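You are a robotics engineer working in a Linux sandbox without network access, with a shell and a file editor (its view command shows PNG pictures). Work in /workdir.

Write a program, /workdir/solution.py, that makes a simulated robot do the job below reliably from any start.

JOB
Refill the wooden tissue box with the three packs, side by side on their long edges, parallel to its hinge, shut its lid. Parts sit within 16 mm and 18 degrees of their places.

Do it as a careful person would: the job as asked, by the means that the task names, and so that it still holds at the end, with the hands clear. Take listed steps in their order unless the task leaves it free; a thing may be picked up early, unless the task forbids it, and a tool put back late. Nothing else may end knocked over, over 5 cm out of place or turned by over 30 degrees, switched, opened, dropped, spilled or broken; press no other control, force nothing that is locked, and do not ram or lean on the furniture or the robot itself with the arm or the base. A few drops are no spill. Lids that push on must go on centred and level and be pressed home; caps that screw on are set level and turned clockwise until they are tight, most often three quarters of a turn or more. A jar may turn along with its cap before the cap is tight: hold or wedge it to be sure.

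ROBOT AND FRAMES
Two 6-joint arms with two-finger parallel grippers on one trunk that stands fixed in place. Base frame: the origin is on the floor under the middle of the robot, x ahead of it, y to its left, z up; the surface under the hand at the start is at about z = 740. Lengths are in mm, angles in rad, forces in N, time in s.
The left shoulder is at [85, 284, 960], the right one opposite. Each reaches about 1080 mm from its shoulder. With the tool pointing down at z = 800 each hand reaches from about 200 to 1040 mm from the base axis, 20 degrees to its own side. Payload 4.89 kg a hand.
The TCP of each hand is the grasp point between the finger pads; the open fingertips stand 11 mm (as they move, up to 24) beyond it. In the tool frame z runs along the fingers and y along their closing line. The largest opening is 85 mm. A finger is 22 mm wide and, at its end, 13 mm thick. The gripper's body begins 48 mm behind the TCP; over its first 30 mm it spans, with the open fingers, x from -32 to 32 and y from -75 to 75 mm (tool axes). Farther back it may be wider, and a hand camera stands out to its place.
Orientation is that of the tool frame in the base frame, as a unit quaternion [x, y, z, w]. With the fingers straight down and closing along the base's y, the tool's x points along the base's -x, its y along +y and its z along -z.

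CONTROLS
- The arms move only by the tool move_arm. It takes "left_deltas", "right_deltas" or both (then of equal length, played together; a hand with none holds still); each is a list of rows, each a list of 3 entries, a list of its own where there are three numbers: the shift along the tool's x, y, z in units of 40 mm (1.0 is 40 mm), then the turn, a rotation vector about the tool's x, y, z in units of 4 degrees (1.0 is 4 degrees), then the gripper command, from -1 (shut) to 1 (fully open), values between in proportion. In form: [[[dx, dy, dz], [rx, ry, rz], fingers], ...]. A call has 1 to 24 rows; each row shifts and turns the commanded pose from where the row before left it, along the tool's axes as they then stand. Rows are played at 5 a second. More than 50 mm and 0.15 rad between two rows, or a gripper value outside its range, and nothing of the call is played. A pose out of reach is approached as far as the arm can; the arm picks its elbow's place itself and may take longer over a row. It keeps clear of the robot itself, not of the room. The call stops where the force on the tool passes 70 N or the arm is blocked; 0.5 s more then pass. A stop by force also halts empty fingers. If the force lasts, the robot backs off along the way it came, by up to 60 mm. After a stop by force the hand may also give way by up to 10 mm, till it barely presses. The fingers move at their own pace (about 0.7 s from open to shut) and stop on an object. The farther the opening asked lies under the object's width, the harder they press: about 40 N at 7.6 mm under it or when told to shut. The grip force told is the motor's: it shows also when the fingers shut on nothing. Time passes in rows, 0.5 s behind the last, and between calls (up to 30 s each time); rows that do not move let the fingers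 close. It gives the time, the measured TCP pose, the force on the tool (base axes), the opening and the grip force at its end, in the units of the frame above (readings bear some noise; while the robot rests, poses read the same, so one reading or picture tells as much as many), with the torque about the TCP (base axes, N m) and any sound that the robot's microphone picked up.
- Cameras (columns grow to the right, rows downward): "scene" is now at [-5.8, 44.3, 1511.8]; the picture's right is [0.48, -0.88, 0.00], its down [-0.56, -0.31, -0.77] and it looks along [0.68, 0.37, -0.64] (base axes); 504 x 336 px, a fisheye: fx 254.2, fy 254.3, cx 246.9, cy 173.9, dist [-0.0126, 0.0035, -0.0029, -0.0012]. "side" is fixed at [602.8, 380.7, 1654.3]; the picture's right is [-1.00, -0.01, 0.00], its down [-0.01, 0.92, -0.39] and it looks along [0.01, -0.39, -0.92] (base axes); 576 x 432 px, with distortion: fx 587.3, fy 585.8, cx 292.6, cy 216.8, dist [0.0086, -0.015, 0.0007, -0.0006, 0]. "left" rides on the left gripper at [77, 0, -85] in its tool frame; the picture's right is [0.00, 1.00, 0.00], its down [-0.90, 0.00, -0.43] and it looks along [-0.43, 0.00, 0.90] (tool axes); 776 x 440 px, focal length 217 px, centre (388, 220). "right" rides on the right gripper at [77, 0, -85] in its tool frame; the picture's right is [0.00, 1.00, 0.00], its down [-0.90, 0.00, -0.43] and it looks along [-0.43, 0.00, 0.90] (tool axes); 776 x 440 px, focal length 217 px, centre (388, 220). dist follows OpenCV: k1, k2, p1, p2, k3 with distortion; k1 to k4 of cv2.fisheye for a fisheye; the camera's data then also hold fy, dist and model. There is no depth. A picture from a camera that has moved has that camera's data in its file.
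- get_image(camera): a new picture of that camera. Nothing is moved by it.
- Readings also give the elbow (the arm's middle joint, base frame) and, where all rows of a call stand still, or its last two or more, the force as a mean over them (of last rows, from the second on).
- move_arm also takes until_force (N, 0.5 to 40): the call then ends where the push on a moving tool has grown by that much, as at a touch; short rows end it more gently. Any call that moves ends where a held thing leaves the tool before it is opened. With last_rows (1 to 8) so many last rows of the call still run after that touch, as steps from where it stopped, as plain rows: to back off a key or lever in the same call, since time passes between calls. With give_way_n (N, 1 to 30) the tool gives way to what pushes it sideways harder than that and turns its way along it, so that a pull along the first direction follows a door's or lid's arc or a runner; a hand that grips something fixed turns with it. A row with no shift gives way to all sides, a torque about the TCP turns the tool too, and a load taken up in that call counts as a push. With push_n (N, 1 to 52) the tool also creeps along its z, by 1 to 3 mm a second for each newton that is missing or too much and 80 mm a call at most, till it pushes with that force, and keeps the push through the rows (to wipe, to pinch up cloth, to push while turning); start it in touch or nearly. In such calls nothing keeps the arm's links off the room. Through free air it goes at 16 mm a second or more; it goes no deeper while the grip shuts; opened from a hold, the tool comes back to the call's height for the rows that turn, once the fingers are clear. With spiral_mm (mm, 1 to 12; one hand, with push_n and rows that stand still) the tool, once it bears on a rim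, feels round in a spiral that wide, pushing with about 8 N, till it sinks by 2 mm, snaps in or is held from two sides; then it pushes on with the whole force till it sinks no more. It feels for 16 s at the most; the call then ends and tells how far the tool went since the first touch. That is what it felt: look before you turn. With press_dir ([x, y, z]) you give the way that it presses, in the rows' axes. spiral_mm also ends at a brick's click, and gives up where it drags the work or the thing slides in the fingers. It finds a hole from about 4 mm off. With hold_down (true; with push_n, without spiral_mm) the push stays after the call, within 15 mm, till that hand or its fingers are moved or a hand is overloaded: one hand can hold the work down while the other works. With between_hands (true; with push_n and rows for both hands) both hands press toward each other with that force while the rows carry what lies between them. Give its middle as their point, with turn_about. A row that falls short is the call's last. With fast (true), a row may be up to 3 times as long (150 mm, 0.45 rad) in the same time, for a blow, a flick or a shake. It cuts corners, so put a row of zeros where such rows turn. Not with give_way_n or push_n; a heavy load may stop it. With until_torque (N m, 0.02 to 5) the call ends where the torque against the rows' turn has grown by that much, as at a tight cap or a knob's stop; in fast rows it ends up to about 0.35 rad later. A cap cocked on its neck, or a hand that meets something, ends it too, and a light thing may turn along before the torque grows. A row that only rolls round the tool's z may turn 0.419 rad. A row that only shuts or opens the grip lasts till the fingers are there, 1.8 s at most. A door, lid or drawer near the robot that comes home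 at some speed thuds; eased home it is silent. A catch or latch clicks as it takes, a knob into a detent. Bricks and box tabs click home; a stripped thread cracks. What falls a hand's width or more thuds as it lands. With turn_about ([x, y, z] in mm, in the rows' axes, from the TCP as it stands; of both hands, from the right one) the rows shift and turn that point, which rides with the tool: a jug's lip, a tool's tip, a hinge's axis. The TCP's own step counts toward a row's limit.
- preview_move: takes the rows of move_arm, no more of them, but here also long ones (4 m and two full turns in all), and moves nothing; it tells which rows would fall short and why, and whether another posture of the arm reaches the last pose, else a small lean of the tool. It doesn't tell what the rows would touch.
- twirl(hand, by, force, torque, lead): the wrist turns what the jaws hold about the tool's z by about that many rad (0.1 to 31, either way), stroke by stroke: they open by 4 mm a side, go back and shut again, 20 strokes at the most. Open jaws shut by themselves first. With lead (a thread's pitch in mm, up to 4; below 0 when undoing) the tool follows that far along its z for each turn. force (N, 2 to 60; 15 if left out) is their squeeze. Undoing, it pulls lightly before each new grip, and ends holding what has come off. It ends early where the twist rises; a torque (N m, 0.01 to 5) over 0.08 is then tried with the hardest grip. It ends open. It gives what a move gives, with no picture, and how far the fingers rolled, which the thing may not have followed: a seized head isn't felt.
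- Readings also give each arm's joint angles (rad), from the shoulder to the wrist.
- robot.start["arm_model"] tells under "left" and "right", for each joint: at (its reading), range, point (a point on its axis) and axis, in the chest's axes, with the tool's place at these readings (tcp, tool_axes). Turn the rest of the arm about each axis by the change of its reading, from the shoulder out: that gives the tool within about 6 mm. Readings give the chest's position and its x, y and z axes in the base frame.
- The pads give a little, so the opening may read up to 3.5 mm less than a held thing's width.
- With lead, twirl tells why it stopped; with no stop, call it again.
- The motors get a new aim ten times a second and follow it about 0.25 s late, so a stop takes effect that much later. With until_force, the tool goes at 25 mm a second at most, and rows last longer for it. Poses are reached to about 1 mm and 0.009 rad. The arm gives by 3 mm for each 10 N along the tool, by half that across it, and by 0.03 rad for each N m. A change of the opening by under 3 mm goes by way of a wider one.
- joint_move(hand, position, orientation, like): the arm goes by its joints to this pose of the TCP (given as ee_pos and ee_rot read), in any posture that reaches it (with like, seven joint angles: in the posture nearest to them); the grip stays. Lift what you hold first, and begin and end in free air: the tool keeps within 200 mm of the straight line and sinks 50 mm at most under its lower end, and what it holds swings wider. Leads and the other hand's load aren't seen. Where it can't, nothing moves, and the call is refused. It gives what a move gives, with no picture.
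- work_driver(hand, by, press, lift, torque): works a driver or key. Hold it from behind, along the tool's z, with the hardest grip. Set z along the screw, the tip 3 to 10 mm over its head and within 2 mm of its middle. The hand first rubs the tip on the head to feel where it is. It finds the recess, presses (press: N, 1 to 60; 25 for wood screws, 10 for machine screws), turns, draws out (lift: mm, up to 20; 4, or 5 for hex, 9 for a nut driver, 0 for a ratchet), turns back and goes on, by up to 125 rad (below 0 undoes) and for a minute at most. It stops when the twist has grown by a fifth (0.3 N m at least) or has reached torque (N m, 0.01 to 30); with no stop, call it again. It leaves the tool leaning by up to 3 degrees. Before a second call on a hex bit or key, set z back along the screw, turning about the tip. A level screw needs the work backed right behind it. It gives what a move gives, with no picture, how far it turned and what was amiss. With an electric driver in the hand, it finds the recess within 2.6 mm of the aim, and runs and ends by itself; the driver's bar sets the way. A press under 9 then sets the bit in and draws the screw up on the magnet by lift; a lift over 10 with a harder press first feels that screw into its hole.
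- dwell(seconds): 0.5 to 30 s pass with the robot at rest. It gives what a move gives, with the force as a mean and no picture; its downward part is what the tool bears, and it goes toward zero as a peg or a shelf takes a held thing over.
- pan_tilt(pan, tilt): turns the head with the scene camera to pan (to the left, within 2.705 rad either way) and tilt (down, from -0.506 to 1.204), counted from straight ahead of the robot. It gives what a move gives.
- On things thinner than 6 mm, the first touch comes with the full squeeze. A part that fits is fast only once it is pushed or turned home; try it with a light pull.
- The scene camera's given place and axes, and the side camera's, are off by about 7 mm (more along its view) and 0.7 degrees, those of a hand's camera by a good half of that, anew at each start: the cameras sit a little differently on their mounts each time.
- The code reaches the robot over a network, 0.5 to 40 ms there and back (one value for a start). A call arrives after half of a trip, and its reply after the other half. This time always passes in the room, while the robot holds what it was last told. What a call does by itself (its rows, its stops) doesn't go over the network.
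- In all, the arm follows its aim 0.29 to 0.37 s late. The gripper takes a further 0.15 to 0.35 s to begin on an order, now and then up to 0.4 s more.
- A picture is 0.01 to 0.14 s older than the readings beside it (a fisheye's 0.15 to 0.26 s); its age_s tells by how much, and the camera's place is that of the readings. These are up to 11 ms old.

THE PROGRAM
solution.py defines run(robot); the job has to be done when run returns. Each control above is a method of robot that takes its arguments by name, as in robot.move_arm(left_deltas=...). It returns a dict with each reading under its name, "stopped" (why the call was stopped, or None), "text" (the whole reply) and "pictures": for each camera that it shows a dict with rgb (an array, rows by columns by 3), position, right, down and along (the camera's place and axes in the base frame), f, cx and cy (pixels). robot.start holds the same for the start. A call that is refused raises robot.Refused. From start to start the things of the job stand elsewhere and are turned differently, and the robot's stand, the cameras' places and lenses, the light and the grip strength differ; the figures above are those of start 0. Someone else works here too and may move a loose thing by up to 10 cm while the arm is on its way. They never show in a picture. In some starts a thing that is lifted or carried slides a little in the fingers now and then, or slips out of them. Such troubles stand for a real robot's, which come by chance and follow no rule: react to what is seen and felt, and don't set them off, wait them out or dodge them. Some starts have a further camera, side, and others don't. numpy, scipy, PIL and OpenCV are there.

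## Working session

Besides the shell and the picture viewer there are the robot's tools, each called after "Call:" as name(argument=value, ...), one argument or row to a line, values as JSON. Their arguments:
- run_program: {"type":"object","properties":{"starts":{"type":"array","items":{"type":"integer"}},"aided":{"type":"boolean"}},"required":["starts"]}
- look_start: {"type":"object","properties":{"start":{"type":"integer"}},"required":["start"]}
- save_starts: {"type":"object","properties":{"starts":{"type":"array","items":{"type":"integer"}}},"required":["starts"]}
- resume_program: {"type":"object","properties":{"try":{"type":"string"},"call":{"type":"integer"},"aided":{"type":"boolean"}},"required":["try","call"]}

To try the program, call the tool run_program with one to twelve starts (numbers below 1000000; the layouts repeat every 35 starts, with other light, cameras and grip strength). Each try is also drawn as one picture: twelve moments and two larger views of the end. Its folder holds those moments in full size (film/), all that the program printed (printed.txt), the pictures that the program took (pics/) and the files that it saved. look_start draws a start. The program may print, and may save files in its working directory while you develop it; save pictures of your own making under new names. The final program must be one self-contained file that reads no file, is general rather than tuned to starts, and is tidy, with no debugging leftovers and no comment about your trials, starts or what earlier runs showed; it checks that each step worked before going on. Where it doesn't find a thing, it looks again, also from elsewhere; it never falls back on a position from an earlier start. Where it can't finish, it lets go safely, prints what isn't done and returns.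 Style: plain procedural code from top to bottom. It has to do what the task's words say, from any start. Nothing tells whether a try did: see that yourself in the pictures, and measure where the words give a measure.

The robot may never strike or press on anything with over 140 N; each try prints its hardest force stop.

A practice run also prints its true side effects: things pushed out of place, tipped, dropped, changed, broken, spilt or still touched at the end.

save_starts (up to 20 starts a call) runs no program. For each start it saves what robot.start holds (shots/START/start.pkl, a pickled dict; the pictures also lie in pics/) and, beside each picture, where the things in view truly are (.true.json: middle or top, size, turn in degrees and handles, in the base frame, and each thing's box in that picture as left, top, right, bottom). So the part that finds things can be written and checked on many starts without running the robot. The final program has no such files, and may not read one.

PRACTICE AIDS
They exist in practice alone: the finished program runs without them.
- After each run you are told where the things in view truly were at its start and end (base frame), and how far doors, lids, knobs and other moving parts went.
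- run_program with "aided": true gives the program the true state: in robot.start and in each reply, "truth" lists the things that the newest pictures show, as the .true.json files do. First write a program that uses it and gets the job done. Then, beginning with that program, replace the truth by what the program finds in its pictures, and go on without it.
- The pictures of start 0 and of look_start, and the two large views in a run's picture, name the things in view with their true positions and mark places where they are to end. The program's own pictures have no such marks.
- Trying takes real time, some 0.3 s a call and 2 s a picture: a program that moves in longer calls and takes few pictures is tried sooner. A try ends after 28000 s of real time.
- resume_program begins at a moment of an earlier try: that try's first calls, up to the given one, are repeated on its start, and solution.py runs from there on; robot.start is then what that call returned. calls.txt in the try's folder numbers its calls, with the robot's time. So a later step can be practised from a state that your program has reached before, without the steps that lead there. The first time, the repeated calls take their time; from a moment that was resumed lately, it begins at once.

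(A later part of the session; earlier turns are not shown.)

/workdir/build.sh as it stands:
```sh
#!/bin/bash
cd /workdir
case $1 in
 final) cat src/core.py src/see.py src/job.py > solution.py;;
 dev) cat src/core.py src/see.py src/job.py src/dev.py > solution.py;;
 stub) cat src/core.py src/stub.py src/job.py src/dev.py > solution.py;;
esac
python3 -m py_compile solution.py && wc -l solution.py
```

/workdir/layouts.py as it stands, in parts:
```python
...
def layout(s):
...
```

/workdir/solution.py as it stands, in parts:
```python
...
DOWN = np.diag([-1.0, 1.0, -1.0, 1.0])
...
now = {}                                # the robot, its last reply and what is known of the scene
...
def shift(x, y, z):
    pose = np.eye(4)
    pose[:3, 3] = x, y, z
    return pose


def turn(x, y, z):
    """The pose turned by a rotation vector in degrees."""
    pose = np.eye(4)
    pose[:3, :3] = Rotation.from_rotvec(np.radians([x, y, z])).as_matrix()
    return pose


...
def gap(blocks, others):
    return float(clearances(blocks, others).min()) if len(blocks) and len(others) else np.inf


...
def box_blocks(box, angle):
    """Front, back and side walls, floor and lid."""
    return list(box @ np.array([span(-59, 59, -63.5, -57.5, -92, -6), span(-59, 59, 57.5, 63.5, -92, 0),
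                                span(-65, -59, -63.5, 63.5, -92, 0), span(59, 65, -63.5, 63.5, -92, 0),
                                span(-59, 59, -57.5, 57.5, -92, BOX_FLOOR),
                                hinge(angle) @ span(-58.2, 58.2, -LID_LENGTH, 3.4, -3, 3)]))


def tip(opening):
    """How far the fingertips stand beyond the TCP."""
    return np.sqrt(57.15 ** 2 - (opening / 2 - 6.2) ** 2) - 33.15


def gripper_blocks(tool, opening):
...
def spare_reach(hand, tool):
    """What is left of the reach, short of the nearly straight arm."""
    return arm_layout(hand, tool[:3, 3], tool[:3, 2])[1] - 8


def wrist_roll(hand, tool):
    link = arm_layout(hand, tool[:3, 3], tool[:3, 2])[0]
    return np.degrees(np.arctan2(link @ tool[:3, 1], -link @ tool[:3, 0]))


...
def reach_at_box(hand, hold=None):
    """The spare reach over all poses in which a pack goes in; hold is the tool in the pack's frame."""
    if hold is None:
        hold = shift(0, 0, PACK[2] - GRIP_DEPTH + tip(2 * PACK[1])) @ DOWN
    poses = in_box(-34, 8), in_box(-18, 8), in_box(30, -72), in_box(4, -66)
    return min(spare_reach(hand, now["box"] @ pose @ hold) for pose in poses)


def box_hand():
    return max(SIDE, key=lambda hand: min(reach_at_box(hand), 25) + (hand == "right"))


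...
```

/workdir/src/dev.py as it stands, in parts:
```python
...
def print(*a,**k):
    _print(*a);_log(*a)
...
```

```bash
cd /workdir && cat src/see.py
```

```text
# ---------------------------------------------------------------- pictures

def apply(pose, points):
    return points @ pose[..., :3, :3].swapaxes(-1, -2) + pose[..., None, :3, 3]


def project(lens, points):
    """Pixels of the points, for any number of 3x4 projections."""
    local = lens.astype(np.float32) @ np.vstack([points.T, np.ones(len(points))]).astype(np.float32)
    return (local[..., :2, :] / np.maximum(local[..., 2:, :], 1e-3)).swapaxes(-1, -2)


def sample(image, pixels, method=cv2.INTER_LINEAR):
    rows = np.ascontiguousarray(pixels.reshape(-1, *pixels.shape[-2:]))
    return cv2.remap(image, rows, None, method).reshape(pixels.shape[:-1] + image.shape[2:])


def first_hit(origins, rays, blocks):
    """At what multiple of each ray from its origin the first block is met."""
    nearest = np.full(rays.shape[:-1], np.inf, np.float32)
    for inverse in map(np.linalg.inv, blocks):
        start = apply(inverse, origins).astype(np.float32)
        slowness = 1 / (rays @ inverse[:3, :3].T + 1e-9).astype(np.float32)
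        middle, half = np.moveaxis(-start * slowness, -1, 0), np.moveaxis(np.abs(slowness), -1, 0)
        enter, leave = np.maximum.reduce(list(middle - half)), np.minimum.reduce(list(middle + half))
        nearest = np.where((enter < leave) & (enter > 0), np.minimum(nearest, enter), nearest)
    return nearest


def covered(view, blocks):
    """The view, with what lies behind the blocks marked as hidden."""
    rows, columns = np.indices(view["depth"].shape) * 4
    rays = np.dstack([columns, rows, np.ones_like(rows)]) @ np.linalg.inv(view["lens"][:, :3]).T
    return {**view, "depth": np.minimum(view["depth"], first_hit(view["place"][None], rays, blocks))}


def look(hand, hiding=None):
    """A picture of the hand's camera, with maps of how much each pixel looks like band, paper and wood."""
    picture = now["robot"].get_image(camera=hand)["pictures"][hand]
    camera = shift(*picture["position"])
    camera[:3, :3] = np.column_stack([picture["right"], picture["down"], picture["along"]])
    tool = tool_pose(hand)
    camera = tool @ now["mount"][hand] @ np.linalg.inv(tool) @ camera
    inner = np.array([[picture["f"], 0, picture["cx"] - 0.5], [0, picture["f"], picture["cy"] - 0.5], [0, 0, 1]])
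    rgb = picture["rgb"].astype(np.float32)
    logs = np.log(cv2.GaussianBlur(rgb, (0, 0), 1.0) + 10)
    light = logs.mean(2)
    plain = (np.ptp(logs, axis=2) < 0.3) & (light > np.median(light)) & (rgb.max(2) < 250)
    logs -= np.median(logs[plain], axis=0)
    red, green, blue = np.moveaxis(logs, 2, 0)
    band = np.clip((green - np.maximum(red, blue) - 0.11) / 0.05, -1, 1)
    glare = rgb[..., 0] > 0.96 * rgb[..., 0].max()
    wood = np.clip(np.minimum(green - blue - 0.13 + 0.09 * glare, red - green + 0.12) / 0.04, -1, 1)
    paper = np.clip(np.minimum(0.22 - np.ptp(logs, axis=2), logs.mean(2) + 1.0) / 0.06, -1, 0.25)
    view = dict(rgb=rgb, place=camera[:3, 3], lens=inner @ np.linalg.inv(camera)[:3], f=picture["f"], logs=logs,
                stuff=np.dstack([band, paper, wood]), blurred={},
                depth=np.full((rgb.shape[0] // 4, rgb.shape[1] // 4), 1e4, np.float32))
    return covered(view, hiding or gripper_blocks(tool, reading(hand, "opening")))


def slopes(image, sigma):
    """Column and row slopes, scaled so that a step shows with its height."""
    smooth = cv2.GaussianBlur(image, (0, 0), sigma)
    return [cv2.Scharr(smooth, -1, *order, scale=np.hypot(sigma, 0.9) * 2.5 / 32) for order in ((1, 0), (0, 1))]


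def blurred(view, sigma):
    """The picture's edge tensor and its maps at this blur, in pixels."""
    level = int(np.clip(np.round(2 * np.log2(sigma)), -1, 7))
    if level not in view["blurred"]:
        across, down = slopes(view["rgb"], 2 ** (level / 2))
        tensor = np.dstack([(a * b).mean(2) for a, b in ((across, across), (across, down), (down, down))])
        view["blurred"][level] = tensor, cv2.GaussianBlur(view["stuff"], (0, 0), 2 ** (level / 2))
    return view["blurred"][level]


# ---------------------------------------------------------------- models and their fit

def pieces(lines, step):
    """Polylines cut into short pieces, as pairs of end points."""
    cuts = [np.linspace(a, b, int(np.linalg.norm(np.subtract(a, b)) / step) + 2)
            for line in lines for a, b in zip(line, line[1:])]
    return np.concatenate([np.stack([cut[:-1], cut[1:]], 1) for cut in cuts])


def edges_of(block):
    corners = itertools.combinations(itertools.product((-1, 1), repeat=3), 2)
    edges = np.array([pair for pair in corners if np.abs(np.subtract(*pair)).sum() == 2])
    return list(apply(block, edges))


def patches_of(block, counts):
    """Small patches all over the block: their middles, and their outward normals scaled by area."""
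    middles, normals = [], []
    for axis, side in itertools.product(range(3), (-1, 1)):
        ticks = [[side] if i == axis else (2 * np.arange(n) + 1) / n - 1 for i, n in enumerate(counts)]
        face = list(itertools.product(*ticks))
        area = 4 * np.prod(np.delete(sizes(block), axis)) / len(face)
        middles += face
        normals += [side * area * frame_of(block)[:3, axis]] * len(face)
    return apply(block, np.array(middles)), np.array(normals)


def pack_model(half, step=11):
    """Edges and surface of a pack with these half sizes; the band runs round its longest axis."""
    body, long = np.diag([*half, 1]), np.argmax(half)
    band = np.diag([*np.where(half == half[long], BAND, half), 1])
    lines = edges_of(body) + [edge for edge in edges_of(band) if edge[0, long] == edge[1, long]]
    middles, normals = patches_of(body, np.round(half / half[long] * 88 / step).astype(int) + (half < 20))
    edges = pieces(lines, step)
    return dict(edges=edges, sides=np.trunc(1.001 * edges.mean(1) / half), middles=middles, normals=normals, solids=[body],
                stuff=np.eye(3)[np.where(np.abs(middles[:, long]) < BAND, 0, 1)])


def box_model(angle, step=11):
    """Edges and wooden surface of the box, with its lid at this angle."""
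    lid, is_open = box_blocks(np.eye(4), angle)[-1], bool(angle > 50)
    body = span(-65, 65, -63.5, 63.5, -BOX_HEIGHT, FRONT_RIM)
    lines = [edge for edge in edges_of(body) if edge[:, 2].min() < FRONT_RIM - 1]
    lines += [[(-65, -63.5, 0), (-65, 64, 0), (65, 64, 0), (65, -63.5, 0)], [(-59, 58, 0), (59, 58, 0)]]
    middles, normals = patches_of(body, (4, 4, 2))
    middles, normals = middles[normals[:, 2] == 0], normals[normals[:, 2] == 0]
    if is_open:
        lines += [[(-59, y, FRONT_RIM), (59, y, FRONT_RIM)] for y in (-63.5, INNER_FRONT)]
        lines += [[(x, 57.5, 0), (x, -63.5, 0), (x * 65 / 59, -63.5, 0)] for x in (-59, 59)]
    face, oval = -3 if is_open else 3, np.linspace(0, 2 * np.pi, 200 // step)
    on_lid = [np.column_stack([33.5 * np.cos(oval), 20.5 * np.sin(oval) - 55.1, np.full_like(oval, face)]),
              [(58, 3.4, face), (58, -LID_LENGTH, face), (-58, -LID_LENGTH, face), (-58, 3.4, face), (58, 3.4, face)]]
    lines += [apply(hinge(angle), np.array(line)) for line in on_lid + [[(-58, -LID_LENGTH, 3), (58, -LID_LENGTH, 3)]] * is_open]
    spots, outward = patches_of(lid, (4, 4, 1))
    solid = np.linalg.norm(spots - lid[:3, 3], axis=1) > 40
    middles, normals = np.vstack([middles, spots[solid]]), np.vstack([normals, outward[solid]])
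    return dict(edges=pieces(lines, step), middles=middles, normals=normals / 3, solids=[body, lid],
                stuff=np.tile([0, 0, 1], (len(middles), 1)))


def in_sight(view, poses, points, solids):
    """For each pose: the points' rays from the camera, and which of them are not hidden."""
    eyes = apply(np.linalg.inv(poses), view["place"][None])
    lenses = view["lens"] @ poses
    pixels, depth = project(lenses, points), lenses[:, 2, :3] @ points.T + lenses[:, 2, 3:]
    free = first_hit(eyes, points - eyes, solids) > 0.995
    free &= (depth > 20) & (sample(view["depth"], pixels / 4, cv2.INTER_NEAREST) > depth - 3)
    return points - eyes, free


def evidence(view, model, poses, blur):
    """For rows of nearby poses: scores of the model's edges and surface, and how much of each is in sight."""
    leading, lenses = poses[:, 0], view["lens"] @ poses
    scale = view["f"] / np.median(np.linalg.norm(leading[:, :3, 3] - view["place"], axis=1)) * 1.15
    tensor, stuff = blurred(view, blur * scale)
    middles = model["edges"].mean(1)
    along = project(lenses[:, 0], model["edges"][:, 1]) - project(lenses[:, 0], model["edges"][:, 0])
    rays, free = in_sight(view, leading, middles, model["solids"])
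    lengths = np.linalg.norm(np.cross(unit(rays), model["edges"][:, 1] - model["edges"][:, 0]), axis=-1) * free
    if "sides" in model:        # the edges of a face that is seen edge-on would all count the same line
        lengths *= np.clip((-unit(rays) * model["sides"]).max(-1) / 0.2, 0, 1)
    x, y = np.moveaxis(unit(along), -1, 0)
    form = np.stack([y * y - 3 * x * x, -8 * x * y, x * x - 3 * y * y], -1)
    step = np.einsum("knmc,kmc->knm", sample(tensor, project(lenses, middles), cv2.INTER_CUBIC), form)
    edges = np.einsum("knm,km->kn", np.log1p(np.sqrt(step.clip(0)) / 6) - 0.6, lengths)
    rays, free = in_sight(view, leading, model["middles"], model["solids"])
    areas = -(unit(rays) * model["normals"]).sum(-1).clip(None, 0) * free / 12
    surface = np.einsum("knmc,kmc->kn", sample(stuff, project(lenses, model["middles"])),
                        areas[..., None] * model["stuff"])
    return edges, surface, lengths.sum(1), areas.sum(1)


def nudges(steps):
    """Poses from rows of three shifts and three turns in degrees."""
    poses = np.zeros(steps.shape[:-1] + (4, 4))
    turns = Rotation.from_rotvec(np.radians(steps[..., 3:]).reshape(-1, 3)).as_matrix()
    poses[..., :3, :3], poses[..., :3, 3], poses[..., 3, 3] = turns.reshape(*steps.shape[:-1], 3, 3), steps[..., :3], 1
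    return poses


def search(score, starts, spread, blurs, count=48, stiffness=0.0):
    """Random search about each start, drawing in on its best tries. Returns the poses and their scores."""
    random, spread = np.random.default_rng(0), np.array(spread, float)
    centres = np.zeros((len(starts), 1, 6))
    tries = random.normal(size=(len(starts), count, 6))
    for blur in blurs:
        tries[:, :1] = centres
        values = score(starts[:, None] @ nudges(tries * spread), blur) - stiffness * (tries ** 2 * (spread > 0)).sum(-1)
        best = np.take_along_axis(tries, np.argsort(-values)[:, :count // 5, None], 1)
        scatter, centres = best - centres, best.mean(1, keepdims=True)
        tries = centres + random.normal(size=(len(starts), count, count // 5)) @ scatter / np.sqrt(count // 5)
    poses = starts[:, None] @ nudges(centres * spread)
    return poses[:, 0], score(poses, blurs[-1])[:, 0]


def scorer(views, model):
    return lambda poses, blur: sum(sum(evidence(view, model, poses, blur)[:2]) for view in views)


def likeliest(score, poses, blur, count):
    """The best of many poses, leaving out those much like a better one."""
    values = np.concatenate([score(poses[i:i + 1000, None], blur)[:, 0] for i in range(0, len(poses), 1000)])
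    poses, chosen = poses[np.argsort(-values)], []
    while len(poses) and len(chosen) < count:
        chosen.append(poses[0])
        poses = poses[np.linalg.norm((poses - poses[0]) * [45, 45, 45, 1], axis=(1, 2)) > 18]
    return np.array(chosen)


def spread_over(places, turns):
    poses = np.repeat(np.array(turns)[None], len(places), 0)
    poses[..., :3, 3] += places[:, None]
    return poses.reshape(-1, 4, 4)


def grid(x0, x1, y0, y1, z, step):
    return np.array(list(itertools.product(np.arange(x0, x1, step), np.arange(y0, y1, step), [z])))


def calibrate(hand):
    """Find how the camera sits on its mount, from the outline of the open gripper."""
    view, tool = look(hand), tool_pose(hand)
    eye = apply(np.linalg.inv(tool), view["place"][None])[0]
    lens = view["lens"] @ tool @ shift(*eye)
    outline = np.concatenate([OUTLINE, OUTLINE[:, ::-1] * [1, -1, 1]]) - eye
    points = np.linspace(outline[:, 0], outline[:, 1], 7)[1:-1].reshape(-1, 3)
    outward = np.tile(unit(project(lens, outline[:, 1]) - project(lens, outline[:, 0]))[:, ::-1] * [1, -1], (5, 1))
    fields = {blur: np.dstack(slopes(view["rgb"].mean(2), blur)) for blur in (1, 3)}

    def score(poses, blur):
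        rise = (sample(fields[blur], project(lens @ poses, points), cv2.INTER_CUBIC) * outward).sum(-1)
        return np.arcsinh(rise / 20).sum(-1)

    start = likeliest(score, spread_over(np.mgrid[-12:13:2, -12:13:2, -16:17:2].reshape(3, -1).T, [np.eye(4)]), 3, 1)
    poses, _ = search(score, start, [3, 3, 3, 0.3, 0.3, 0.3], [3] * 3 + [1] * 20, 200, 0.1)
    now["mount"][hand] = shift(*eye) @ np.linalg.inv(poses[0]) @ shift(*-eye)


def quality(views, model, pose):
    """The score for each millimetre of edge in sight, and how much the surface looks as it should."""
    edges, surface, length, area = np.sum([[part.item() for part in evidence(view, model, pose[None, None], FINE)]
                                           for view in views], 0)
    return (edges + surface) / (length + 60), (surface - 15) / (area + 15)


def box_candidates(views, anywhere):
    """Poses around where the box was last seen, or wherever wood surrounds a darker middle."""
    if not anywhere:
        return now["box"] @ spread_over(grid(-120, 121, -120, 121, 0, 12), [turn(0, 0, a) for a in range(-40, 41, 10)])
    places = grid(500, 1200, -500, 500, TABLE + BOX_HEIGHT, 9)
    ring = [(0, 0, 0)] + [44 * turn(0, 0, a)[:3, 0] for a in range(0, 360, 30)]
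    ranks = []
    for view in views:
        pixels = project(view["lens"], (places[:, None] + ring).reshape(-1, 3)).reshape(-1, len(ring), 2)
        light, wood = sample(view["logs"].mean(2), pixels), sample(view["stuff"], pixels)[:, 1:, 2]
        ranks.append(wood.mean(1) + np.minimum(light.mean(1) - light[:, 0], 0.5))
    return spread_over(places[np.argsort(-np.max(ranks, 0))[:120]], [turn(0, 0, a) for a in range(0, 360, 10)])


def locate_box(views, anywhere=False):
    """Update the box and its lid's angle from the views. Returns whether it was found."""
    poses, fits = box_candidates(views, anywhere), []
    for angles in (0, 10, 16, 24, 32), (100, LID_OPEN, 96, 91, 86, 81):
        shortlist = likeliest(scorer(views, box_model(angles[0], 30)), poses, 5, 12)
        for angle in angles:
            score = scorer(views, box_model(angle))
            starts = likeliest(score, shortlist, 4, 3)
            if anywhere and angle == 0:
                starts = np.concatenate([starts @ turn(0, 0, a) for a in range(0, 360, 90)])
            fitted, scores = search(score, starts, [5, 5, 0, 0, 0, 4], [4, 3, 2, 1.4, 1.4], 40)
            nearby = np.concatenate([centre @ spread_over(grid(-6, 7, -7.5, 8, 0, 1.5), [np.eye(4)])
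                                     for centre in [fitted[np.argmax(scores)]] + [now["box"]] * (not anywhere)])
            (pose,), (value,) = search(score, likeliest(score, nearby, FINE, 1), [1, 1, 0, 0, 0, 1], [FINE] * 5, 40)
            fits.append((value * (1 if angle in (0, LID_OPEN) else 0.93), angle, pose))
    _, angle, pose = max(fits, key=lambda fit: fit[0])
    if quality(views, box_model(angle), pose)[0] < 0.95:
        return False
    now.update(box=pose, lid=angle)
    return True


def explained(view, blocks):
    """The view without the pixels that show these blocks."""
    return {**view, "depth": np.where(covered(view, blocks)["depth"] < view["depth"], 0, view["depth"])}


def pack_quality(views, model, pose):
    """The quality of a pack's fit, or zero unless it shows paper, with green just where the band should be."""
    fit, surface = quality(views, model, pose)
    band = quality(views, {**model, "stuff": (2 * model["stuff"] - 1) * [1, 0, 0]}, pose)[1]
    return fit * (fit > 1.0 and surface > -0.3 and band > 0.6)


def fit_packs(views, half, candidates, leeway, may_lean, neighbours):
    """Credible packs of these half sizes as (score, block); each is taken as level unless it clearly leans."""
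    model, body = pack_model(half), np.diag([*half, 1])

    def score(poses, blur):
        sunk = -clearances((poses @ body).reshape(-1, 4, 4), neighbours).min(1).reshape(poses.shape[:2])
        return scorer(views, model)(poses, blur) - 25 * (sunk - 1.5).clip(0)

    starts = likeliest(scorer(views, pack_model(half, 22)), candidates, 3, 6)
    starts = search(score, starts, [4, 4, leeway, 0, 0, 5], [3, 2, 2, 1.4, 1.4, FINE], stiffness=2)[0]
    starts = likeliest(score, starts, FINE, 2)
    level = leaning = search(score, starts, [1, 1, leeway, 0, 0, 1], [FINE] * 5, stiffness=1)
    if may_lean:
        leaning = search(score, starts, [3, 3, 5, 9, 7, 3], [3, 2, 2, 1.4, 1.4] + [FINE] * 7, 100)
    fits = []
    for pose, value, leaning_pose, leaning_value in zip(*level, *leaning):
        if pack_quality(views, model, leaning_pose) > max(1.0, pack_quality(views, model, pose)) + 0.3:
            pose, value = leaning_pose, 0.9 * leaning_value
        if pack_quality(views, model, pose) and gap([pose @ body], neighbours) > -6:
            fits.append((value * (1 if half[2] == PACK[2] else 0.85), upright(pose @ body)))
    return fits


def pack_candidates(views, half, centre, radius, floor):
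    """Resting poses within the radius whose band would fall on green pixels."""
    places = grid(centre[0] - radius, centre[0] + radius, centre[1] - radius, centre[1] + radius, floor + half[2], 6)
    rise, near = (0, 8) if half[2] == PACK[0] else (half[2], 1)
    green = [sample(blurred(view, near)[1] + 1, project(view["lens"], places + [0, 0, rise])[:, None])[:, 0, 0]
             for view in views]
    return spread_over(places[np.max(green, 0) > 0.8 / near], [turn(0, 0, a) for a in range(0, 180, 12)])


def clear_of(poses, half, blocks):
    """Those of the poses in which a pack of these half sizes does not sink deep into one of the blocks."""
    for block in blocks:
        poses = poses[clearances(poses @ np.diag([*half, 1]), [block])[:, 0] > -12]
    return poses


def pick_out_packs(views, options, leeway, most):
    """Take the best fitting pack out of the views again and again. Returns the total score and the blocks."""
    total, found, walls = 0, [], box_blocks(now["box"], now["lid"])[:4]
    while len(found) < most:
        options = [(half, clear_of(poses, half, found[-1:] or walls)) for half, poses in options]
        fits = [fit for half, poses in options if len(poses)
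                for fit in fit_packs(views, half, poses, leeway, len(options) > 1, walls + found)]
        if not fits:
            break
        score, block = max(fits, key=lambda fit: fit[0])
        total, found, views = total + score, found + [block], [explained(view, [block]) for view in views]
    return total, found


def locate_packs(views, centre, radius, floor, leeway, most):
    """Blocks of the packs near a point: level on their long edges, or lying anyhow if that fits better."""
    options = [(half, pack_candidates(views, half, centre, radius, floor))
               for half in (PACK, PACK[[0, 2, 1]], PACK[[2, 1, 0]])]
    return max((pick_out_packs(views, chosen, leeway, most) for chosen in (options[:1], options)),
               key=lambda result: result[0])[1]


def behind_box(views):
    return [covered(view, box_blocks(now["box"], now["lid"])) for view in views]


def over_box(pack):
    return np.abs((np.linalg.inv(now["box"]) @ pack)[:2, 3]).max() < 66


def locate_stowed(views):
    """Update the packs in the open box, as blocks in its frame, the front one first."""
    if now["lid"] > 50:
        packs = locate_packs(behind_box(views), now["box"][:2, 3], 54, now["box"][2, 3] + BOX_FLOOR, 0, 3)
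        now["stowed"] = sorted((np.linalg.inv(now["box"]) @ pack for pack in packs if over_box(pack)),
                               key=lambda pack: pack[1, 3])


def locate_loose(views, centre, radius):
    stowed = [now["box"] @ pack for pack in now["stowed"]]
    views = [explained(view, stowed) for view in behind_box(views)]
    return [pack for pack in locate_packs(views, centre, radius, TABLE + 2, 1, 3 - len(stowed)) if not over_box(pack)]


def locate_clutter(views):
    """Points of the table plane where no view shows the bare table or the bare floor of the blue tray."""
    places = grid(600, 1050, -400, 400, TABLE, 7)
    bare = np.zeros(len(places), bool)
    for view in views:
        pixels = project(view["lens"], places)[:, None]
        tensor, logs = sample(blurred(view, 1.4)[0], pixels)[:, 0], sample(view["logs"], pixels)[:, 0]
        pale, blue = (np.ptp(logs, axis=1) < 0.2) & (logs.mean(1) > -0.35), logs[:, 2] - logs[:, 0] > 0.15
        bare |= (tensor[:, 0] + tensor[:, 2] < 200) & (pale | blue) & (pixels[:, 0] > 2).all(1)
    rows = bare.reshape(len(set(places[:, 0])), -1)
    crossed = np.flatnonzero((rows[:28] & rows[1:29] & rows[2:30]).mean(1) < 0.15)
    rows[:crossed.max(initial=0) + 1] = False       # all before the table's front edge
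    now["clutter"] = places[~bare]


def survey():
    """Look over the table with both hands, from more places till all is found. Returns whether the box was."""
    box_seen, now["packs"] = False, []
    for x, y in (780, 40), (860, -70), (700, 140), (860, 180):
        goals = {hand: within_reach(hand, shift(x, y + 190 * side, 1030) @ DOWN) for hand, side in SIDE.items()}
        for hand in sorted(SIDE, key=lambda h: SIDE[h] * (tool_pose(h) - goals[h])[1, 3]):
            travel(hand, goals[hand], 85)
        views = [look(hand) for hand in SIDE]
        if now["clutter"] is None:
            locate_clutter(views)
        box_seen = box_seen or now["box"] is not None and locate_box(views) or locate_box(views, anywhere=True)
        if box_seen:
            seen = locate_loose(views, (830, 0), 450)
            now["packs"] = (seen + [pack for pack in now["packs"] if gap([pack], seen) > -8])[:3 - len(now["stowed"])]
            if len(known_packs()) == 3:
                break
    return box_seen


def see_box(hand, load=None):
    """Look at the box from where the hand is; an empty hand also looks at what is in it."""
    view = look(hand) if load is None else explained(look(hand), [tool_pose(hand) @ load])
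    found = locate_box([view])
    if found and load is None:
        locate_stowed([view])
    return found


def see_pack(hand, pack):
    """Look at the pack and its neighbours. Returns the pack that is nearest to its last place, or None."""
    if over_box(pack):
        seen = [now["box"] @ other for other in now["stowed"]] if see_box(hand) else []
    else:
        views, model = behind_box([look(hand)]), pack_model(sizes(pack))
        seen = locate_loose(views, pack[:2, 3], 135)
        if gap([pack], seen) > 0:       # from above a pack on end hides its band, and only its edges show
            (pose,), _ = search(scorer(views, model), frame_of(pack)[None], [3, 3, 1, 0, 0, 3], [3, 2, 1.4, FINE, FINE])
            seen += [pose * [*sizes(pack), 1]] * bool(quality(views, model, pose)[0] > 1.2)
        unseen = [other for other in now["packs"] if other is not pack and gap([other], seen) > -8]
        now["packs"] = (seen + sorted(unseen, key=lambda other: -distance(other, pack)))[:3 - len(now["stowed"])]
    return min(seen, key=lambda other: distance(other, pack), default=None)


def squared_up(hand, load):
    """The held pack centred between the pads, and no more aslant than their opening allows."""
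    across = frame_of(load)[:3, 1] * np.sign(load[1, 1])
    slant, most = np.degrees(np.arcsin(across[2])), 3.3 * max(0, reading(hand, "opening") - 2 * sizes(load)[1] - 0.3)
    load = shift(0, across @ ([0, 0, 12] - load[:3, 3]), 0) @ load
    return shift(0, 0, 12) @ turn(np.clip(slant, -most, most) - slant, 0, 0) @ shift(0, 0, -12) @ load


def see_load(hand, load):
    """The held pack, which may have slid and swung between the pads, as a block in the tool frame."""
    tool, half = tool_pose(hand), sizes(load)
    view = look(hand, [tool @ span(-12, 12, -45, 45, -240, -49)])       # between the fingers only the palm hides it
    model, expected = pack_model(half), tool @ frame_of(squared_up(hand, load))
    crosswise = np.ptp(model["edges"][..., 1], axis=1) > 0      # the paper's stripes do not run this way
    model.update({part: np.repeat(model[part], 1 + 2 * crosswise, 0) for part in ("edges", "sides")})
    score = scorer([view], model)
    slides, swings = np.mgrid[-15:16:1.5, 0:1, -24:12:1.5].reshape(3, -1).T, np.arange(-24, 25, 3)
    slides = slides[np.argsort(np.linalg.norm(slides, axis=1))]
    rows = np.array([expected @ spread_over(slides, [turn(0, swing, 0)]) for swing in swings])
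    starts = rows[range(len(rows)), score(rows, 1.2).argmax(1)]
    poses, scores = search(score, starts, [1, 1, 1, 1.2, 1, 0.8], [1.4] + [FINE] * 7, 50, 2)
    return np.linalg.inv(tool) @ poses[np.argmax(scores - 4 * np.abs(swings))] @ np.diag([*half, 1])
```

```bash
cd /workdir && cat src/dev.py src/x_drop.py ev.sh sm.sh lg.sh edit.py; ls runs | tail -30
```

```text
import pickle, sys, time
def _brief(things):
    out='';box=None
    for t in things:
        if t['name']=='wooden tissue box':
            out+=f" box({t['centre'][0]:.0f},{t['centre'][1]:.0f},{t['centre'][2]:.0f},{t['yaw']:.0f},t{t['tilt']})";box=shift(*t['centre'][:2],832)@turn(0,0,t['yaw']);yaw=t['yaw']
        if t['name']=='tissue box lid': out+=f" lid {t['now']}"
    for t in things:
        if t['name']=='tissue pack':
            c=None if box is None else (np.linalg.inv(box)@[*t['centre'],1])[:3]
            if c is not None and max(abs(c[:2]))<70: out+=f" in({c[0]:.0f},{c[1]:.0f},{t['centre'][2]:.0f},{(t['yaw']-yaw+90)%180-90:.0f},t{t['tilt']})"
            else: out+=f" p({t['centre'][0]:.0f},{t['centre'][1]:.0f},{t['centre'][2]:.0f},{t['yaw']:.0f},t{t['tilt']})"
    return out
def _log(*a):
    with open('log.txt','a') as fh: _print(*a,file=fh)
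_move=move
def move(hand,goals,opening,*a,**k):
    ok=_move(hand,goals,opening,*a,**k)
    r=now['reply'];p=tool_pose(hand)
    f=sys._getframe(1);name=f.f_code.co_name
    if name in('travel','set_fingers','let_go'): name=f.f_back.f_code.co_name+'.'+name
    err=distance(p,goals[-1]) if len(goals) else 0
    _log(f"{r['time']:6.1f} {hand[0]} {name:24s} {np.round(p[:3,3]).astype(int)} e{err:.1f} o{reading(hand,'opening')}/{reading(hand,'gripper_force')} F{np.linalg.norm(reading(hand,'contact_force')):.1f}"+_brief(r.get('truth',[])),'' if ok else 'STOP '+r['stopped'][11:70],r.get('heard',''))
    return ok
_print=print
def print(*a,**k):
    _print(*a);_log(*a)
class _Robot:
    def __init__(s,r): s.r=r
    def __getattr__(s,n): return getattr(s.r,n)
    def get_image(s,camera):
        r=s.r.get_image(camera=camera);now['n']=now.get('n',0)+1
        f=sys._getframe(2);tag=f.f_code.co_name
        if tag.startswith('<'): tag=f.f_back.f_code.co_name
        pic=dict(r['pictures'][camera]);pic['rgb']=cv2.imencode('.png',pic['rgb'])[1]
        now['truth']=r.get('truth',[])
        pickle.dump(dict(pic=pic,truth=r.get('truth'),hand=camera,tool=tool_pose(camera),opening=reading(camera,'opening'),tag=tag,load=f.f_locals.get('load'),pack=f.f_locals.get('pack'),
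            state={k:now[k] for k in('box','lid','packs','stowed','mount')}),open(f'v{now["n"]:03d}_{tag}.pkl','wb'))
        return r
def _b(b,frame=None):
    F=frame_of(b);return f"({b[0,3]:.0f},{b[1,3]:.0f},{b[2,3]:.0f},{(np.degrees(np.arctan2(F[1,0],F[0,0]))+90)%180-90:.0f},t{np.degrees(np.arccos(min(1,abs(F[2,2])))):.0f},h{2*sizes(b)[2]:.0f})"
def _err(b):
    T=[t for t in now.get('truth',[]) if t['name']=='tissue pack']
    if not T: return ''
    e=min(np.linalg.norm(b[:3,3]-t['centre']) for t in T);return f" e{e:.1f}"+(' ERR' if e>4.5 else '')
def _wrap(name):
    g=globals()[name]
    def w(*a,**k):
        t=time.process_time();r=g(*a,**k);t=time.process_time()-t
        if name=='see_load': s=_b(r)+f" overlap {overlap(r):.1f}"+_err(tool_pose(a[0])@r)
        elif name=='see_pack': s='NONE' if r is None else _b(r)+_err(r)+' all '+' '.join(map(_b,now['packs']))
        else:
            s=f"{r} "+('' if now['box'] is None else _b(now['box'])[:-8]+f") lid {now['lid']} in "+' '.join(map(_b,now['stowed'])))
            for x in now.get('truth',[]):
                if x['name']=='wooden tissue box' and now['box'] is not None:
                    e=np.linalg.norm(now['box'][:2,3]-x['centre'][:2]);s+=f" e{e:.1f}"+(' ERR' if e>3.5 else '')
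            if name=='survey': s+=' loose '+' '.join(map(_b,now['packs']))
        _log(f"   v{now['n']} {name} {t:.0f}s",s);return r
    globals()[name]=w
for _n in('see_load','see_pack','see_box','survey'): _wrap(_n)
_pick=pick
def pick(hand,pack,for_box):
    _log('   PICK',hand,_b(pack),for_box);return _pick(hand,pack,for_box)
_run=run
def run(robot):
    _run(_Robot(robot))

_X=dict(left=None,drops=0,rng=None)
LO,HI,MAXD,PROB=3,55,3,0.7
def _move_arm(s,**k):
    key=[x for x in k if x.endswith('_deltas')][0];rows=k[key];hand=key[:-7]
    if _X['rng'] is None: _X['rng']=np.random.default_rng(int(s.r.start['pictures']['scene']['rgb'].sum()))
    held=reading(hand,'gripper_force')>8 and reading(hand,'opening')>25 and abs((rows[0][2]+1)*42.5-23)<1
    if not held: _X['left']=None;return s.r.move_arm(**k)
    if _X['left'] is None: _X['left']=int(_X['rng'].integers(LO,HI)) if _X['drops']<MAXD and _X['rng'].random()<PROB else 999
    if _X['left']>=len(rows): _X['left']-=len(rows);return s.r.move_arm(**k)
    n=_X['left'];_X['left']=None;_X['drops']+=1
    new=(rows[:n]+[[r[0],r[1],37/42.5-1] for r in (rows[n:]+[[STILL,STILL,0]]*4)[:4]])[-24:]
    s.r.move_arm(**{key:new});r=s.r.move_arm(**{key:[[STILL,STILL,23/42.5-1]]*5})
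    _log('   DROPPED',_brief(r.get('truth',[])))
    return {**r,'stopped':'row 0 (test): deliberate drop'}
_Robot.move_arm=_move_arm
#!/bin/bash
# events of runs: ev.sh 023[_start61]
for d in runs/$1*; do echo "== $d $(tail -1 $d/printed.txt | cut -c1-100)"; grep -h "ERR\|NONE\|see_box [0-9]*s False\|left the tool\|DROPPED\|survey [0-9]\|PICK.*False\|draw_forward.let\|nudge.let\|STOP" $d/log.txt | grep -v "raise_lid.*left the tool\|deliberate\|v4 survey.*loose ([^)]*) ([^)]*) ([^)]*)$" | sed -E 's/  */ /g; s/,t0//g; /DROPPED/!s/ p\([^)]*\)//g; s/ box\([^)]*\) lid 104.0//; s/STOP row.*changed.*/STOP/; s/STOP.*left the.*/SLIP/' | cut -c1-${W:-150} | head -${H:-12}; done
#!/bin/bash
# summary of runs: sm.sh 018
for d in runs/$1_start*; do echo "== $d $(tail -1 $d/printed.txt | cut -c1-100)"; grep -h "ERR\|NONE\|False lid\|see_box [0-9]*s False\|left the tool\|thud\|survey [0-9]\|PICK.*False" $d/log.txt | grep -v "raise_lid.*left the tool\|v4 survey.*loose ([^)]*) ([^)]*) ([^)]*)$" | sed 's/  */ /g; s/,t0//g; s/ p([^)]*)//g' | cut -c1-${W:-190} | head -${H:-12}; done
#!/bin/bash
# lg.sh dir [from to] ; drops outside packs unless P=1
if [ -n "$P" ]; then X='s/xxx//'; else X='s/ p([^)]*)//g'; fi
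sed "$X; s/  */ /g; s/,t0//g; s/(right hand): //; s/(left hand): //; s/np.float64//g" runs/$1/log.txt | awk -v a=${2:-0} -v b=${3:-99999} '{if($1+0>0) t=$1+0} t>=a && t<=b' | cut -c1-${W:-170}
class F:
    def __init__(s,p): s.p=p;s.s=open(p).read()
    def rep(s,a,b,n=1):
        assert s.s.count(a)==n,(a,s.s.count(a));s.s=s.s.replace(a,b);open(s.p,'w').write(s.s)
    def between(s,a,b,new):
        i=s.s.index(a);j=s.s.index(b,i) if b else len(s.s);s.s=s.s[:i]+new+s.s[j:];open(s.p,'w').write(s.s)
job,see,core=F('src/job.py'),F('src/see.py'),F('src/core.py')
019_start49
019_start50
019_start51
019_start52
019_start53
019_start54
019_start55
019_start56
019_start57
020_start41
021_start41
022_start49
022_start58
022_start59
022_start63
023_start59
023_start60
023_start61
023_start62
023_start64
023_start65
024_start62
025_start60
025_start62
025_start65
025_start66
025_start67
025_start68
025_start69
025_start70
```

```bash
cd /workdir && for s in 60 67 69; do echo == $s; grep -n -B4 -A3 "stow .*STOP" runs/025_start$s/log.txt | grep -v deliberate | sed 's/ p([^)]*)//g; s/  */ /g; s/,t0//g; s/ box([^)]*) lid 104.0//' | cut -c1-170 | head -24; done
```

```text
== 60
43- v13 see_load 1s (0,1,37,-0,h73) overlap 22.7 e0.8
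44- v14 see_box 2s True (818,-172,832,5) lid 104.0 in e0.8
45- 134.6 r stow [ 835 -182 913] e0.5 o32.1/30.0 F1.1 in(0,-19,876,1,t1) 
46- DROPPED in(1,-17,782,1)
48: 142.4 r stow [ 834 -181 842] e25.4 o21.1/1.0 F6.3 in(-0,-14,782,0,t3) STOP row 3 (right hand): the force on the tool changed by as muc 
49- 145.1 r let_go.set_fingers [ 834 -181 842] e0.0 o39.8/0.2 F0.9 in(0,-17,781,0) 
50- 147.3 r stow.let_go [ 832 -181 908] e4.1 o39.8/0.1 F0.4 in(0,-17,781,0) 
51- 149.4 r approach_box.travel [ 867 -202 975] e0.7 o60.2/0.0 F0.4 in(0,-17,781,0) 
--
64- v19 see_box 2s True (818,-171,832,5) lid 104.0 in e0.3
65- 193.7 r stow [ 836 -182 922] e0.9 o33.1/32.4 F1.1 in(-1,-20,877,1,t1) 
66- 198.2 r stow [ 836 -181 842] e0.9 o33.1/32.4 F1.5 in(0,-19,797,1,t1) 
67- DROPPED in(-0,8,782,0,t1)
69- 206.0 r let_go.set_fingers [ 823 -174 839] e0.0 o39.8/0.1 F0.4 in(-1,7,781,0) 
70- 208.1 r stow.let_go [ 823 -174 908] e0.7 o39.8/0.0 F1.0 in(-1,7,781,0) 
71- 210.6 r approach_box.travel [ 867 -203 976] e1.7 o60.2/0.0 F0.8 in(-1,7,781,0) 
--
83- v24 see_box 2s True (817,-171,832,5) lid 104.0 in (-0,8,-51,0,h73) e0.6
84- 238.1 r stow [ 844 -190 924] e1.1 o32.0/29.2 F0.9 in(-1,7,781,0) in(-0,-32,877,1) 
85- 242.2 r stow [ 846 -188 850] e2.3 o32.0/29.5 F0.4 in(-1,7,781,0) in(1,-33,804,1) 
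86- DROPPED in(-1,31,781,1) in(-0,-1,782,1)
88- 249.8 r let_go.set_fingers [ 825 -176 841] e0.0 o40.0/0.1 F0.4 in(-1,31,781,1) in(-0,-1,781,1) 
89- 252.0 r stow.let_go [ 825 -175 910] e1.3 o40.0/0.1 F1.0 in(-1,31,781,1) in(-0,-1,781,1) 
90- 254.1 r approach_box.travel [ 866 -205 977] e3.1 o59.8/0.1 F1.5 in(-1,31,781,1) in(-0,-1,781,1) 
== 67
33- v11 see_load 1s (-0,-0,36,-0,t1,h73) overlap 23.8 e0.3
34- v12 see_box 1s True (747,-237,832,3) lid 104.0 in e1.1
35- 103.0 r stow [ 759 -253 914] e1.9 o32.1/34.2 F1.2 in(-1,-22,878,0,t1) 
36- DROPPED in(-2,-17,782,0,t1)
38: 113.4 r stow [ 748 -237 837] e6.4 o32.3/28.4 F0.4 in(1,14,785,0,t16) STOP row 11 (right hand): the force on the tool changed by as mu 
39- 115.7 r let_go.set_fingers [ 748 -237 837] e0.0 o40.0/0.2 F1.1 in(0,16,784,0,t13) 
40- 117.8 r stow.let_go [ 748 -236 907] e1.3 o40.0/0.1 F1.1 in(1,24,781,0) 
41- 120.1 r approach_box.travel [ 782 -284 974] e0.6 o59.9/0.0 F1.0 in(1,24,781,0) 
== 69
33- v12 see_load 1s (-1,1,38,-0,h73) overlap 21.3 e0.5
34- v13 see_box 2s True (788,-213,832,2) lid 104.0 in e1.2
35- 96.3 r stow [ 780 -197 915] e0.5 o32.3/29.9 F0.6 in(1,-20,877,0) 
36- DROPPED in(1,-19,781,0)
38: 104.2 r stow [ 782 -203 839] e19.1 o31.9/25.6 F1.7 in(0,-9,783,0,t4) STOP row 5 (right hand): the force on the tool changed by as muc 
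39- 106.4 r let_go.set_fingers [ 782 -203 840] e0.0 o39.9/0.1 F0.9 in(0,-7,781,0) 
40- 108.5 r stow.let_go [ 783 -202 910] e0.9 o39.9/0.0 F0.3 in(0,-7,781,0) 
41- 110.5 r approach_box.travel [ 764 -161 974] e1.2 o60.3/0.1 F0.6 in(0,-7,781,0) 
--
70- v24 see_load 1s (38,1,42,-1,t5,h73) overlap 21.0 e1.2
71- v25 see_box 1s True (787,-215,832,2) lid 104.0 in (0,-6,-51,-1,h73) e1.8
72- 194.2 r stow [ 809 -163 916] e0.8 o31.8/24.9 F0.9 in(0,-7,781,0) in(1,-39,877,0,t1) 
73- DROPPED in(0,-7,781,0) in(-3,-40,781,1)
75- 201.5 r approach_box.travel [ 764 -162 974] e1.1 o60.0/0.0 F0.9 in(0,-7,781,0) in(-3,-40,781,1) 
76- v26 see_box 3s True (788,-214,832,2) lid 104.0 in (-3,-41,-51,0,h73) (0,-5,-51,-0,h73) e1.6
77- 227.7 r approach_box.travel [ 763 -161 975] e0.9 o60.0/0.0 F0.8 in(0,-7,781,0) in(-3,-40,781,1) 
```

```bash
cd /workdir && cat layouts.py | head -30; cat exp.sh; cat src/x_drag2.py; ls shots | wc -l; python3 - <<'E'
import json,glob
print(open(glob.glob('shots/1/pics/*scene.true.json')[0]).read()[:900])
E
```

```text
import json,numpy as np
def layout(s):
    T={};packs=[]
    for c in ['scene','right','left','side']:
        try: j=json.load(open(f'/workdir/shots/{s}/pics/000_{c}.true.json'))
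        except: continue
        for t in j['things']:
            if t['name']=='tissue pack':
                if not any(p['centre']==t['centre'] for p in packs): packs.append(t)
            else: T[t['name']]=t
    return T,packs
#!/bin/bash
cd /workdir; cat src/core.py src/stub.py src/job.py $1 > solution.py; python3 -m py_compile solution.py

def work():
    now['box']=shift(752,-152,832)@turn(0,0,-19);now['lid']=104;hand='right'
    move(hand,[],85);calibrate(hand);inspect_box(hand)
    box=now['box'];v=now['stowed'][0][1,3]
    flip = HALF_TURN if abs(wrist_roll(hand, box @ DOWN)) > 90 else np.eye(4)
    def at(v,z,lean=0): return box@shift(0,v,z)@turn(lean,0,0)@DOWN@shift(0,0,-tip(0))@flip
    move(hand,[at(v-6,15,4)],0,rest=4);move(hand,[at(v-6,-20,4)],0,step=2,until_force=2)
    now['reply']=now['robot'].dwell(seconds=1);_log('F',reading(hand,'mean force'))
    for i in range(8):
        move(hand,[shift(*4*box[:3,1])@tool_pose(hand)],0,step=2,rest=3);_log('F',reading(hand,'mean force'))
    let_go(hand,0,40)
35
{"time_s": 0.0, "things": [{"name": "wooden tissue box", "centre": [792.0, -107.0, 786.0], "size": [130.0, 127.0, 92.0], "yaw": -116.0, "tilt": 0, "foot_top_z": [740.0, 832.0], "box": [255, 150, 296, 195]}, {"name": "tissue pack", "centre": [715.0, 109.0, 780.0], "size": [106.0, 32.0, 73.0], "yaw": -87.0, "tilt": 0, "foot_top_z": [744.0, 817.0], "box": [208, 175, 236, 194]}, {"name": "tissue pack", "centre": [781.0, 112.0, 780.0], "size": [106.0, 32.0, 73.0], "yaw": -87.0, "tilt": 0, "foot_top_z": [744.0, 817.0], "box": [209, 165, 236, 182]}, {"name": "tissue pack", "centre": [865.0, 103.0, 780.0], "size": [106.0, 32.0, 73.0], "yaw": 94.0, "tilt": 0, "foot_top_z": [744.0, 817.0], "box": [214, 151, 239, 169]}, {"name": "red checked tea towel", "centre":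 [790.0, 438.0, 759.0], "corners": [[671.0, 510.0, 754.0], [669.0, 424.0, 741.0], [885.0, 373.0, 751.0], [908.0, 425.0, 741.0]], "top_z": 
```

```bash
cd /workdir && export OMP_NUM_THREADS=1 OPENBLAS_NUM_THREADS=1 && ./build.sh final >/dev/null && cat > t16.py <<'E'
from layouts import layout
import solution as S, numpy as np
from solution import *
for s in range(35):
    T,p=layout(s);b=T['wooden tissue box'];now['box']=shift(*b['centre'][:2],832)@turn(0,0,b['yaw'])
    h=box_hand();out=f"{s} {h[0]} {b['centre'][:2]} yaw {b['yaw']:.0f} reach {reach_at_box(h):.0f} |"
    for side in 90,-90:
        P=[now['box']@shift(0,v,z)@turn(l,0,0)@DOWN@turn(0,0,side)@shift(0,0,-tip(30)) for v,z,l in((-35,20,5),(12,-50,10))]
        cam=(np.linalg.inv(now['box'])@P[0])[1,0]
        if cam<0: out+=f" side {side} roll {wrist_roll(h,P[0]):.0f},{wrist_roll(h,P[1]):.0f} reach {spare_reach(h,P[0]):.0f},{spare_reach(h,P[1]):.0f} gap {gap(gripper_blocks(P[1],30),box_blocks(now['box'],104)):.1f}"
    print(out)
E
python3 t16.py
```

```text
0 r [707.0, -25.0] yaw -32 reach 149 | side -90 roll -40,-38 reach 196,189 gap 6.1
1 r [792.0, -107.0] yaw -116 reach 108 | side -90 roll 42,41 reach 144,142 gap 6.1
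2 r [745.0, -174.0] yaw -175 reach 154 | side -90 roll 99,97 reach 157,178 gap 6.1
3 r [882.0, -151.0] yaw 76 reach -30 | side -90 roll -158,-158 reach -13,18 gap 6.1
4 r [736.0, -198.0] yaw -75 reach 196 | side -90 roll -8,-8 reach 249,240 gap 6.1
5 r [799.0, -207.0] yaw -56 reach 140 | side -90 roll -30,-29 reach 189,180 gap 6.1
6 r [752.0, -156.0] yaw -19 reach 162 | side -90 roll -65,-63 reach 198,197 gap 6.1
7 r [794.0, -200.0] yaw 143 reach 74 | side -90 roll 137,136 reach 88,119 gap 6.1
8 r [827.0, -131.0] yaw 100 reach 4 | side -90 roll -179,-179 reach 25,58 gap 6.1
9 r [797.0, -124.0] yaw 135 reach 36 | side -90 roll 149,149 reach 53,86 gap 6.1
10 r [709.0, -169.0] yaw -23 reach 206 | side -90 roll -61,-59 reach 245,245 gap 6.1
11 r [771.0, -226.0] yaw -38 reach 168 | side -90 roll -51,-49 reach 211,207 gap 6.1
12 r [803.0, -144.0] yaw 144 reach 45 | side -90 roll 140,139 reach 60,91 gap 6.1
13 r [729.0, -227.0] yaw -56 reach 210 | side -90 roll -31,-30 reach 261,253 gap 6.1
14 r [742.0, -240.0] yaw 121 reach 121 | side -90 roll 155,154 reach 139,174 gap 6.1
15 r [718.0, -164.0] yaw -126 reach 193 | side -90 roll 50,48 reach 226,229 gap 6.1
16 r [720.0, -235.0] yaw -141 reach 211 | side -90 roll 60,57 reach 237,245 gap 6.1
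17 r [873.0, -204.0] yaw -80 reach 70 | side -90 roll -5,-4 reach 121,108 gap 6.1
18 r [773.0, -47.0] yaw -32 reach 103 | side -90 roll -43,-41 reach 148,141 gap 6.1
19 r [736.0, -196.0] yaw -16 reach 188 | side -90 roll -71,-69 reach 221,223 gap 6.1
20 r [852.0, -108.0] yaw -20 reach 54 | side -90 roll -61,-59 reach 90,87 gap 6.1
21 r [745.0, -76.0] yaw 1 reach 133 | side -90 roll -79,-77 reach 159,164 gap 6.1
22 r [816.0, 31.0] yaw -36 reach 31 | side -90 roll -34,-33 reach 77,66 gap 6.1
23 r [845.0, -111.0] yaw 101 reach -20 | side -90 roll -179,-179 reach 1,34 gap 6.1
24 r [868.0, -148.0] yaw -10 reach 50 | side -90 roll -74,-72 reach 77,79 gap 6.1
25 r [820.0, -170.0] yaw 56 reach 54 | side -90 roll -140,-139 reach 65,91 gap 6.1
26 r [833.0, -208.0] yaw 16 reach 90 | side -90 roll -104,-103 reach 98,112 gap 6.1
27 r [728.0, -278.0] yaw -73 reach 224 | side -90 roll -18,-17 reach 277,268 gap 6.1
28 r [895.0, -153.0] yaw 106 reach -54 | side -90 roll 173,173 reach -33,0 gap 6.1
29 r [726.0, -114.0] yaw -39 reach 174 | side -90 roll -40,-38 reach 221,214 gap 6.1
30 r [791.0, -190.0] yaw -161 reach 126 | side -90 roll 83,81 reach 136,150 gap 6.1
31 r [768.0, -96.0] yaw -178 reach 98 | side -90 roll 107,105 reach 99,122 gap 6.1
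32 r [799.0, -254.0] yaw 35 reach 116 | side -90 roll -126,-125 reach 120,143 gap 6.1
33 r [841.0, -139.0] yaw -153 reach 66 | side -90 roll 77,76 reach 79,89 gap 6.1
34 r [788.0, -216.0] yaw -157 reach 138 | side -90 roll 77,75 reach 152,164 gap 6.1
```

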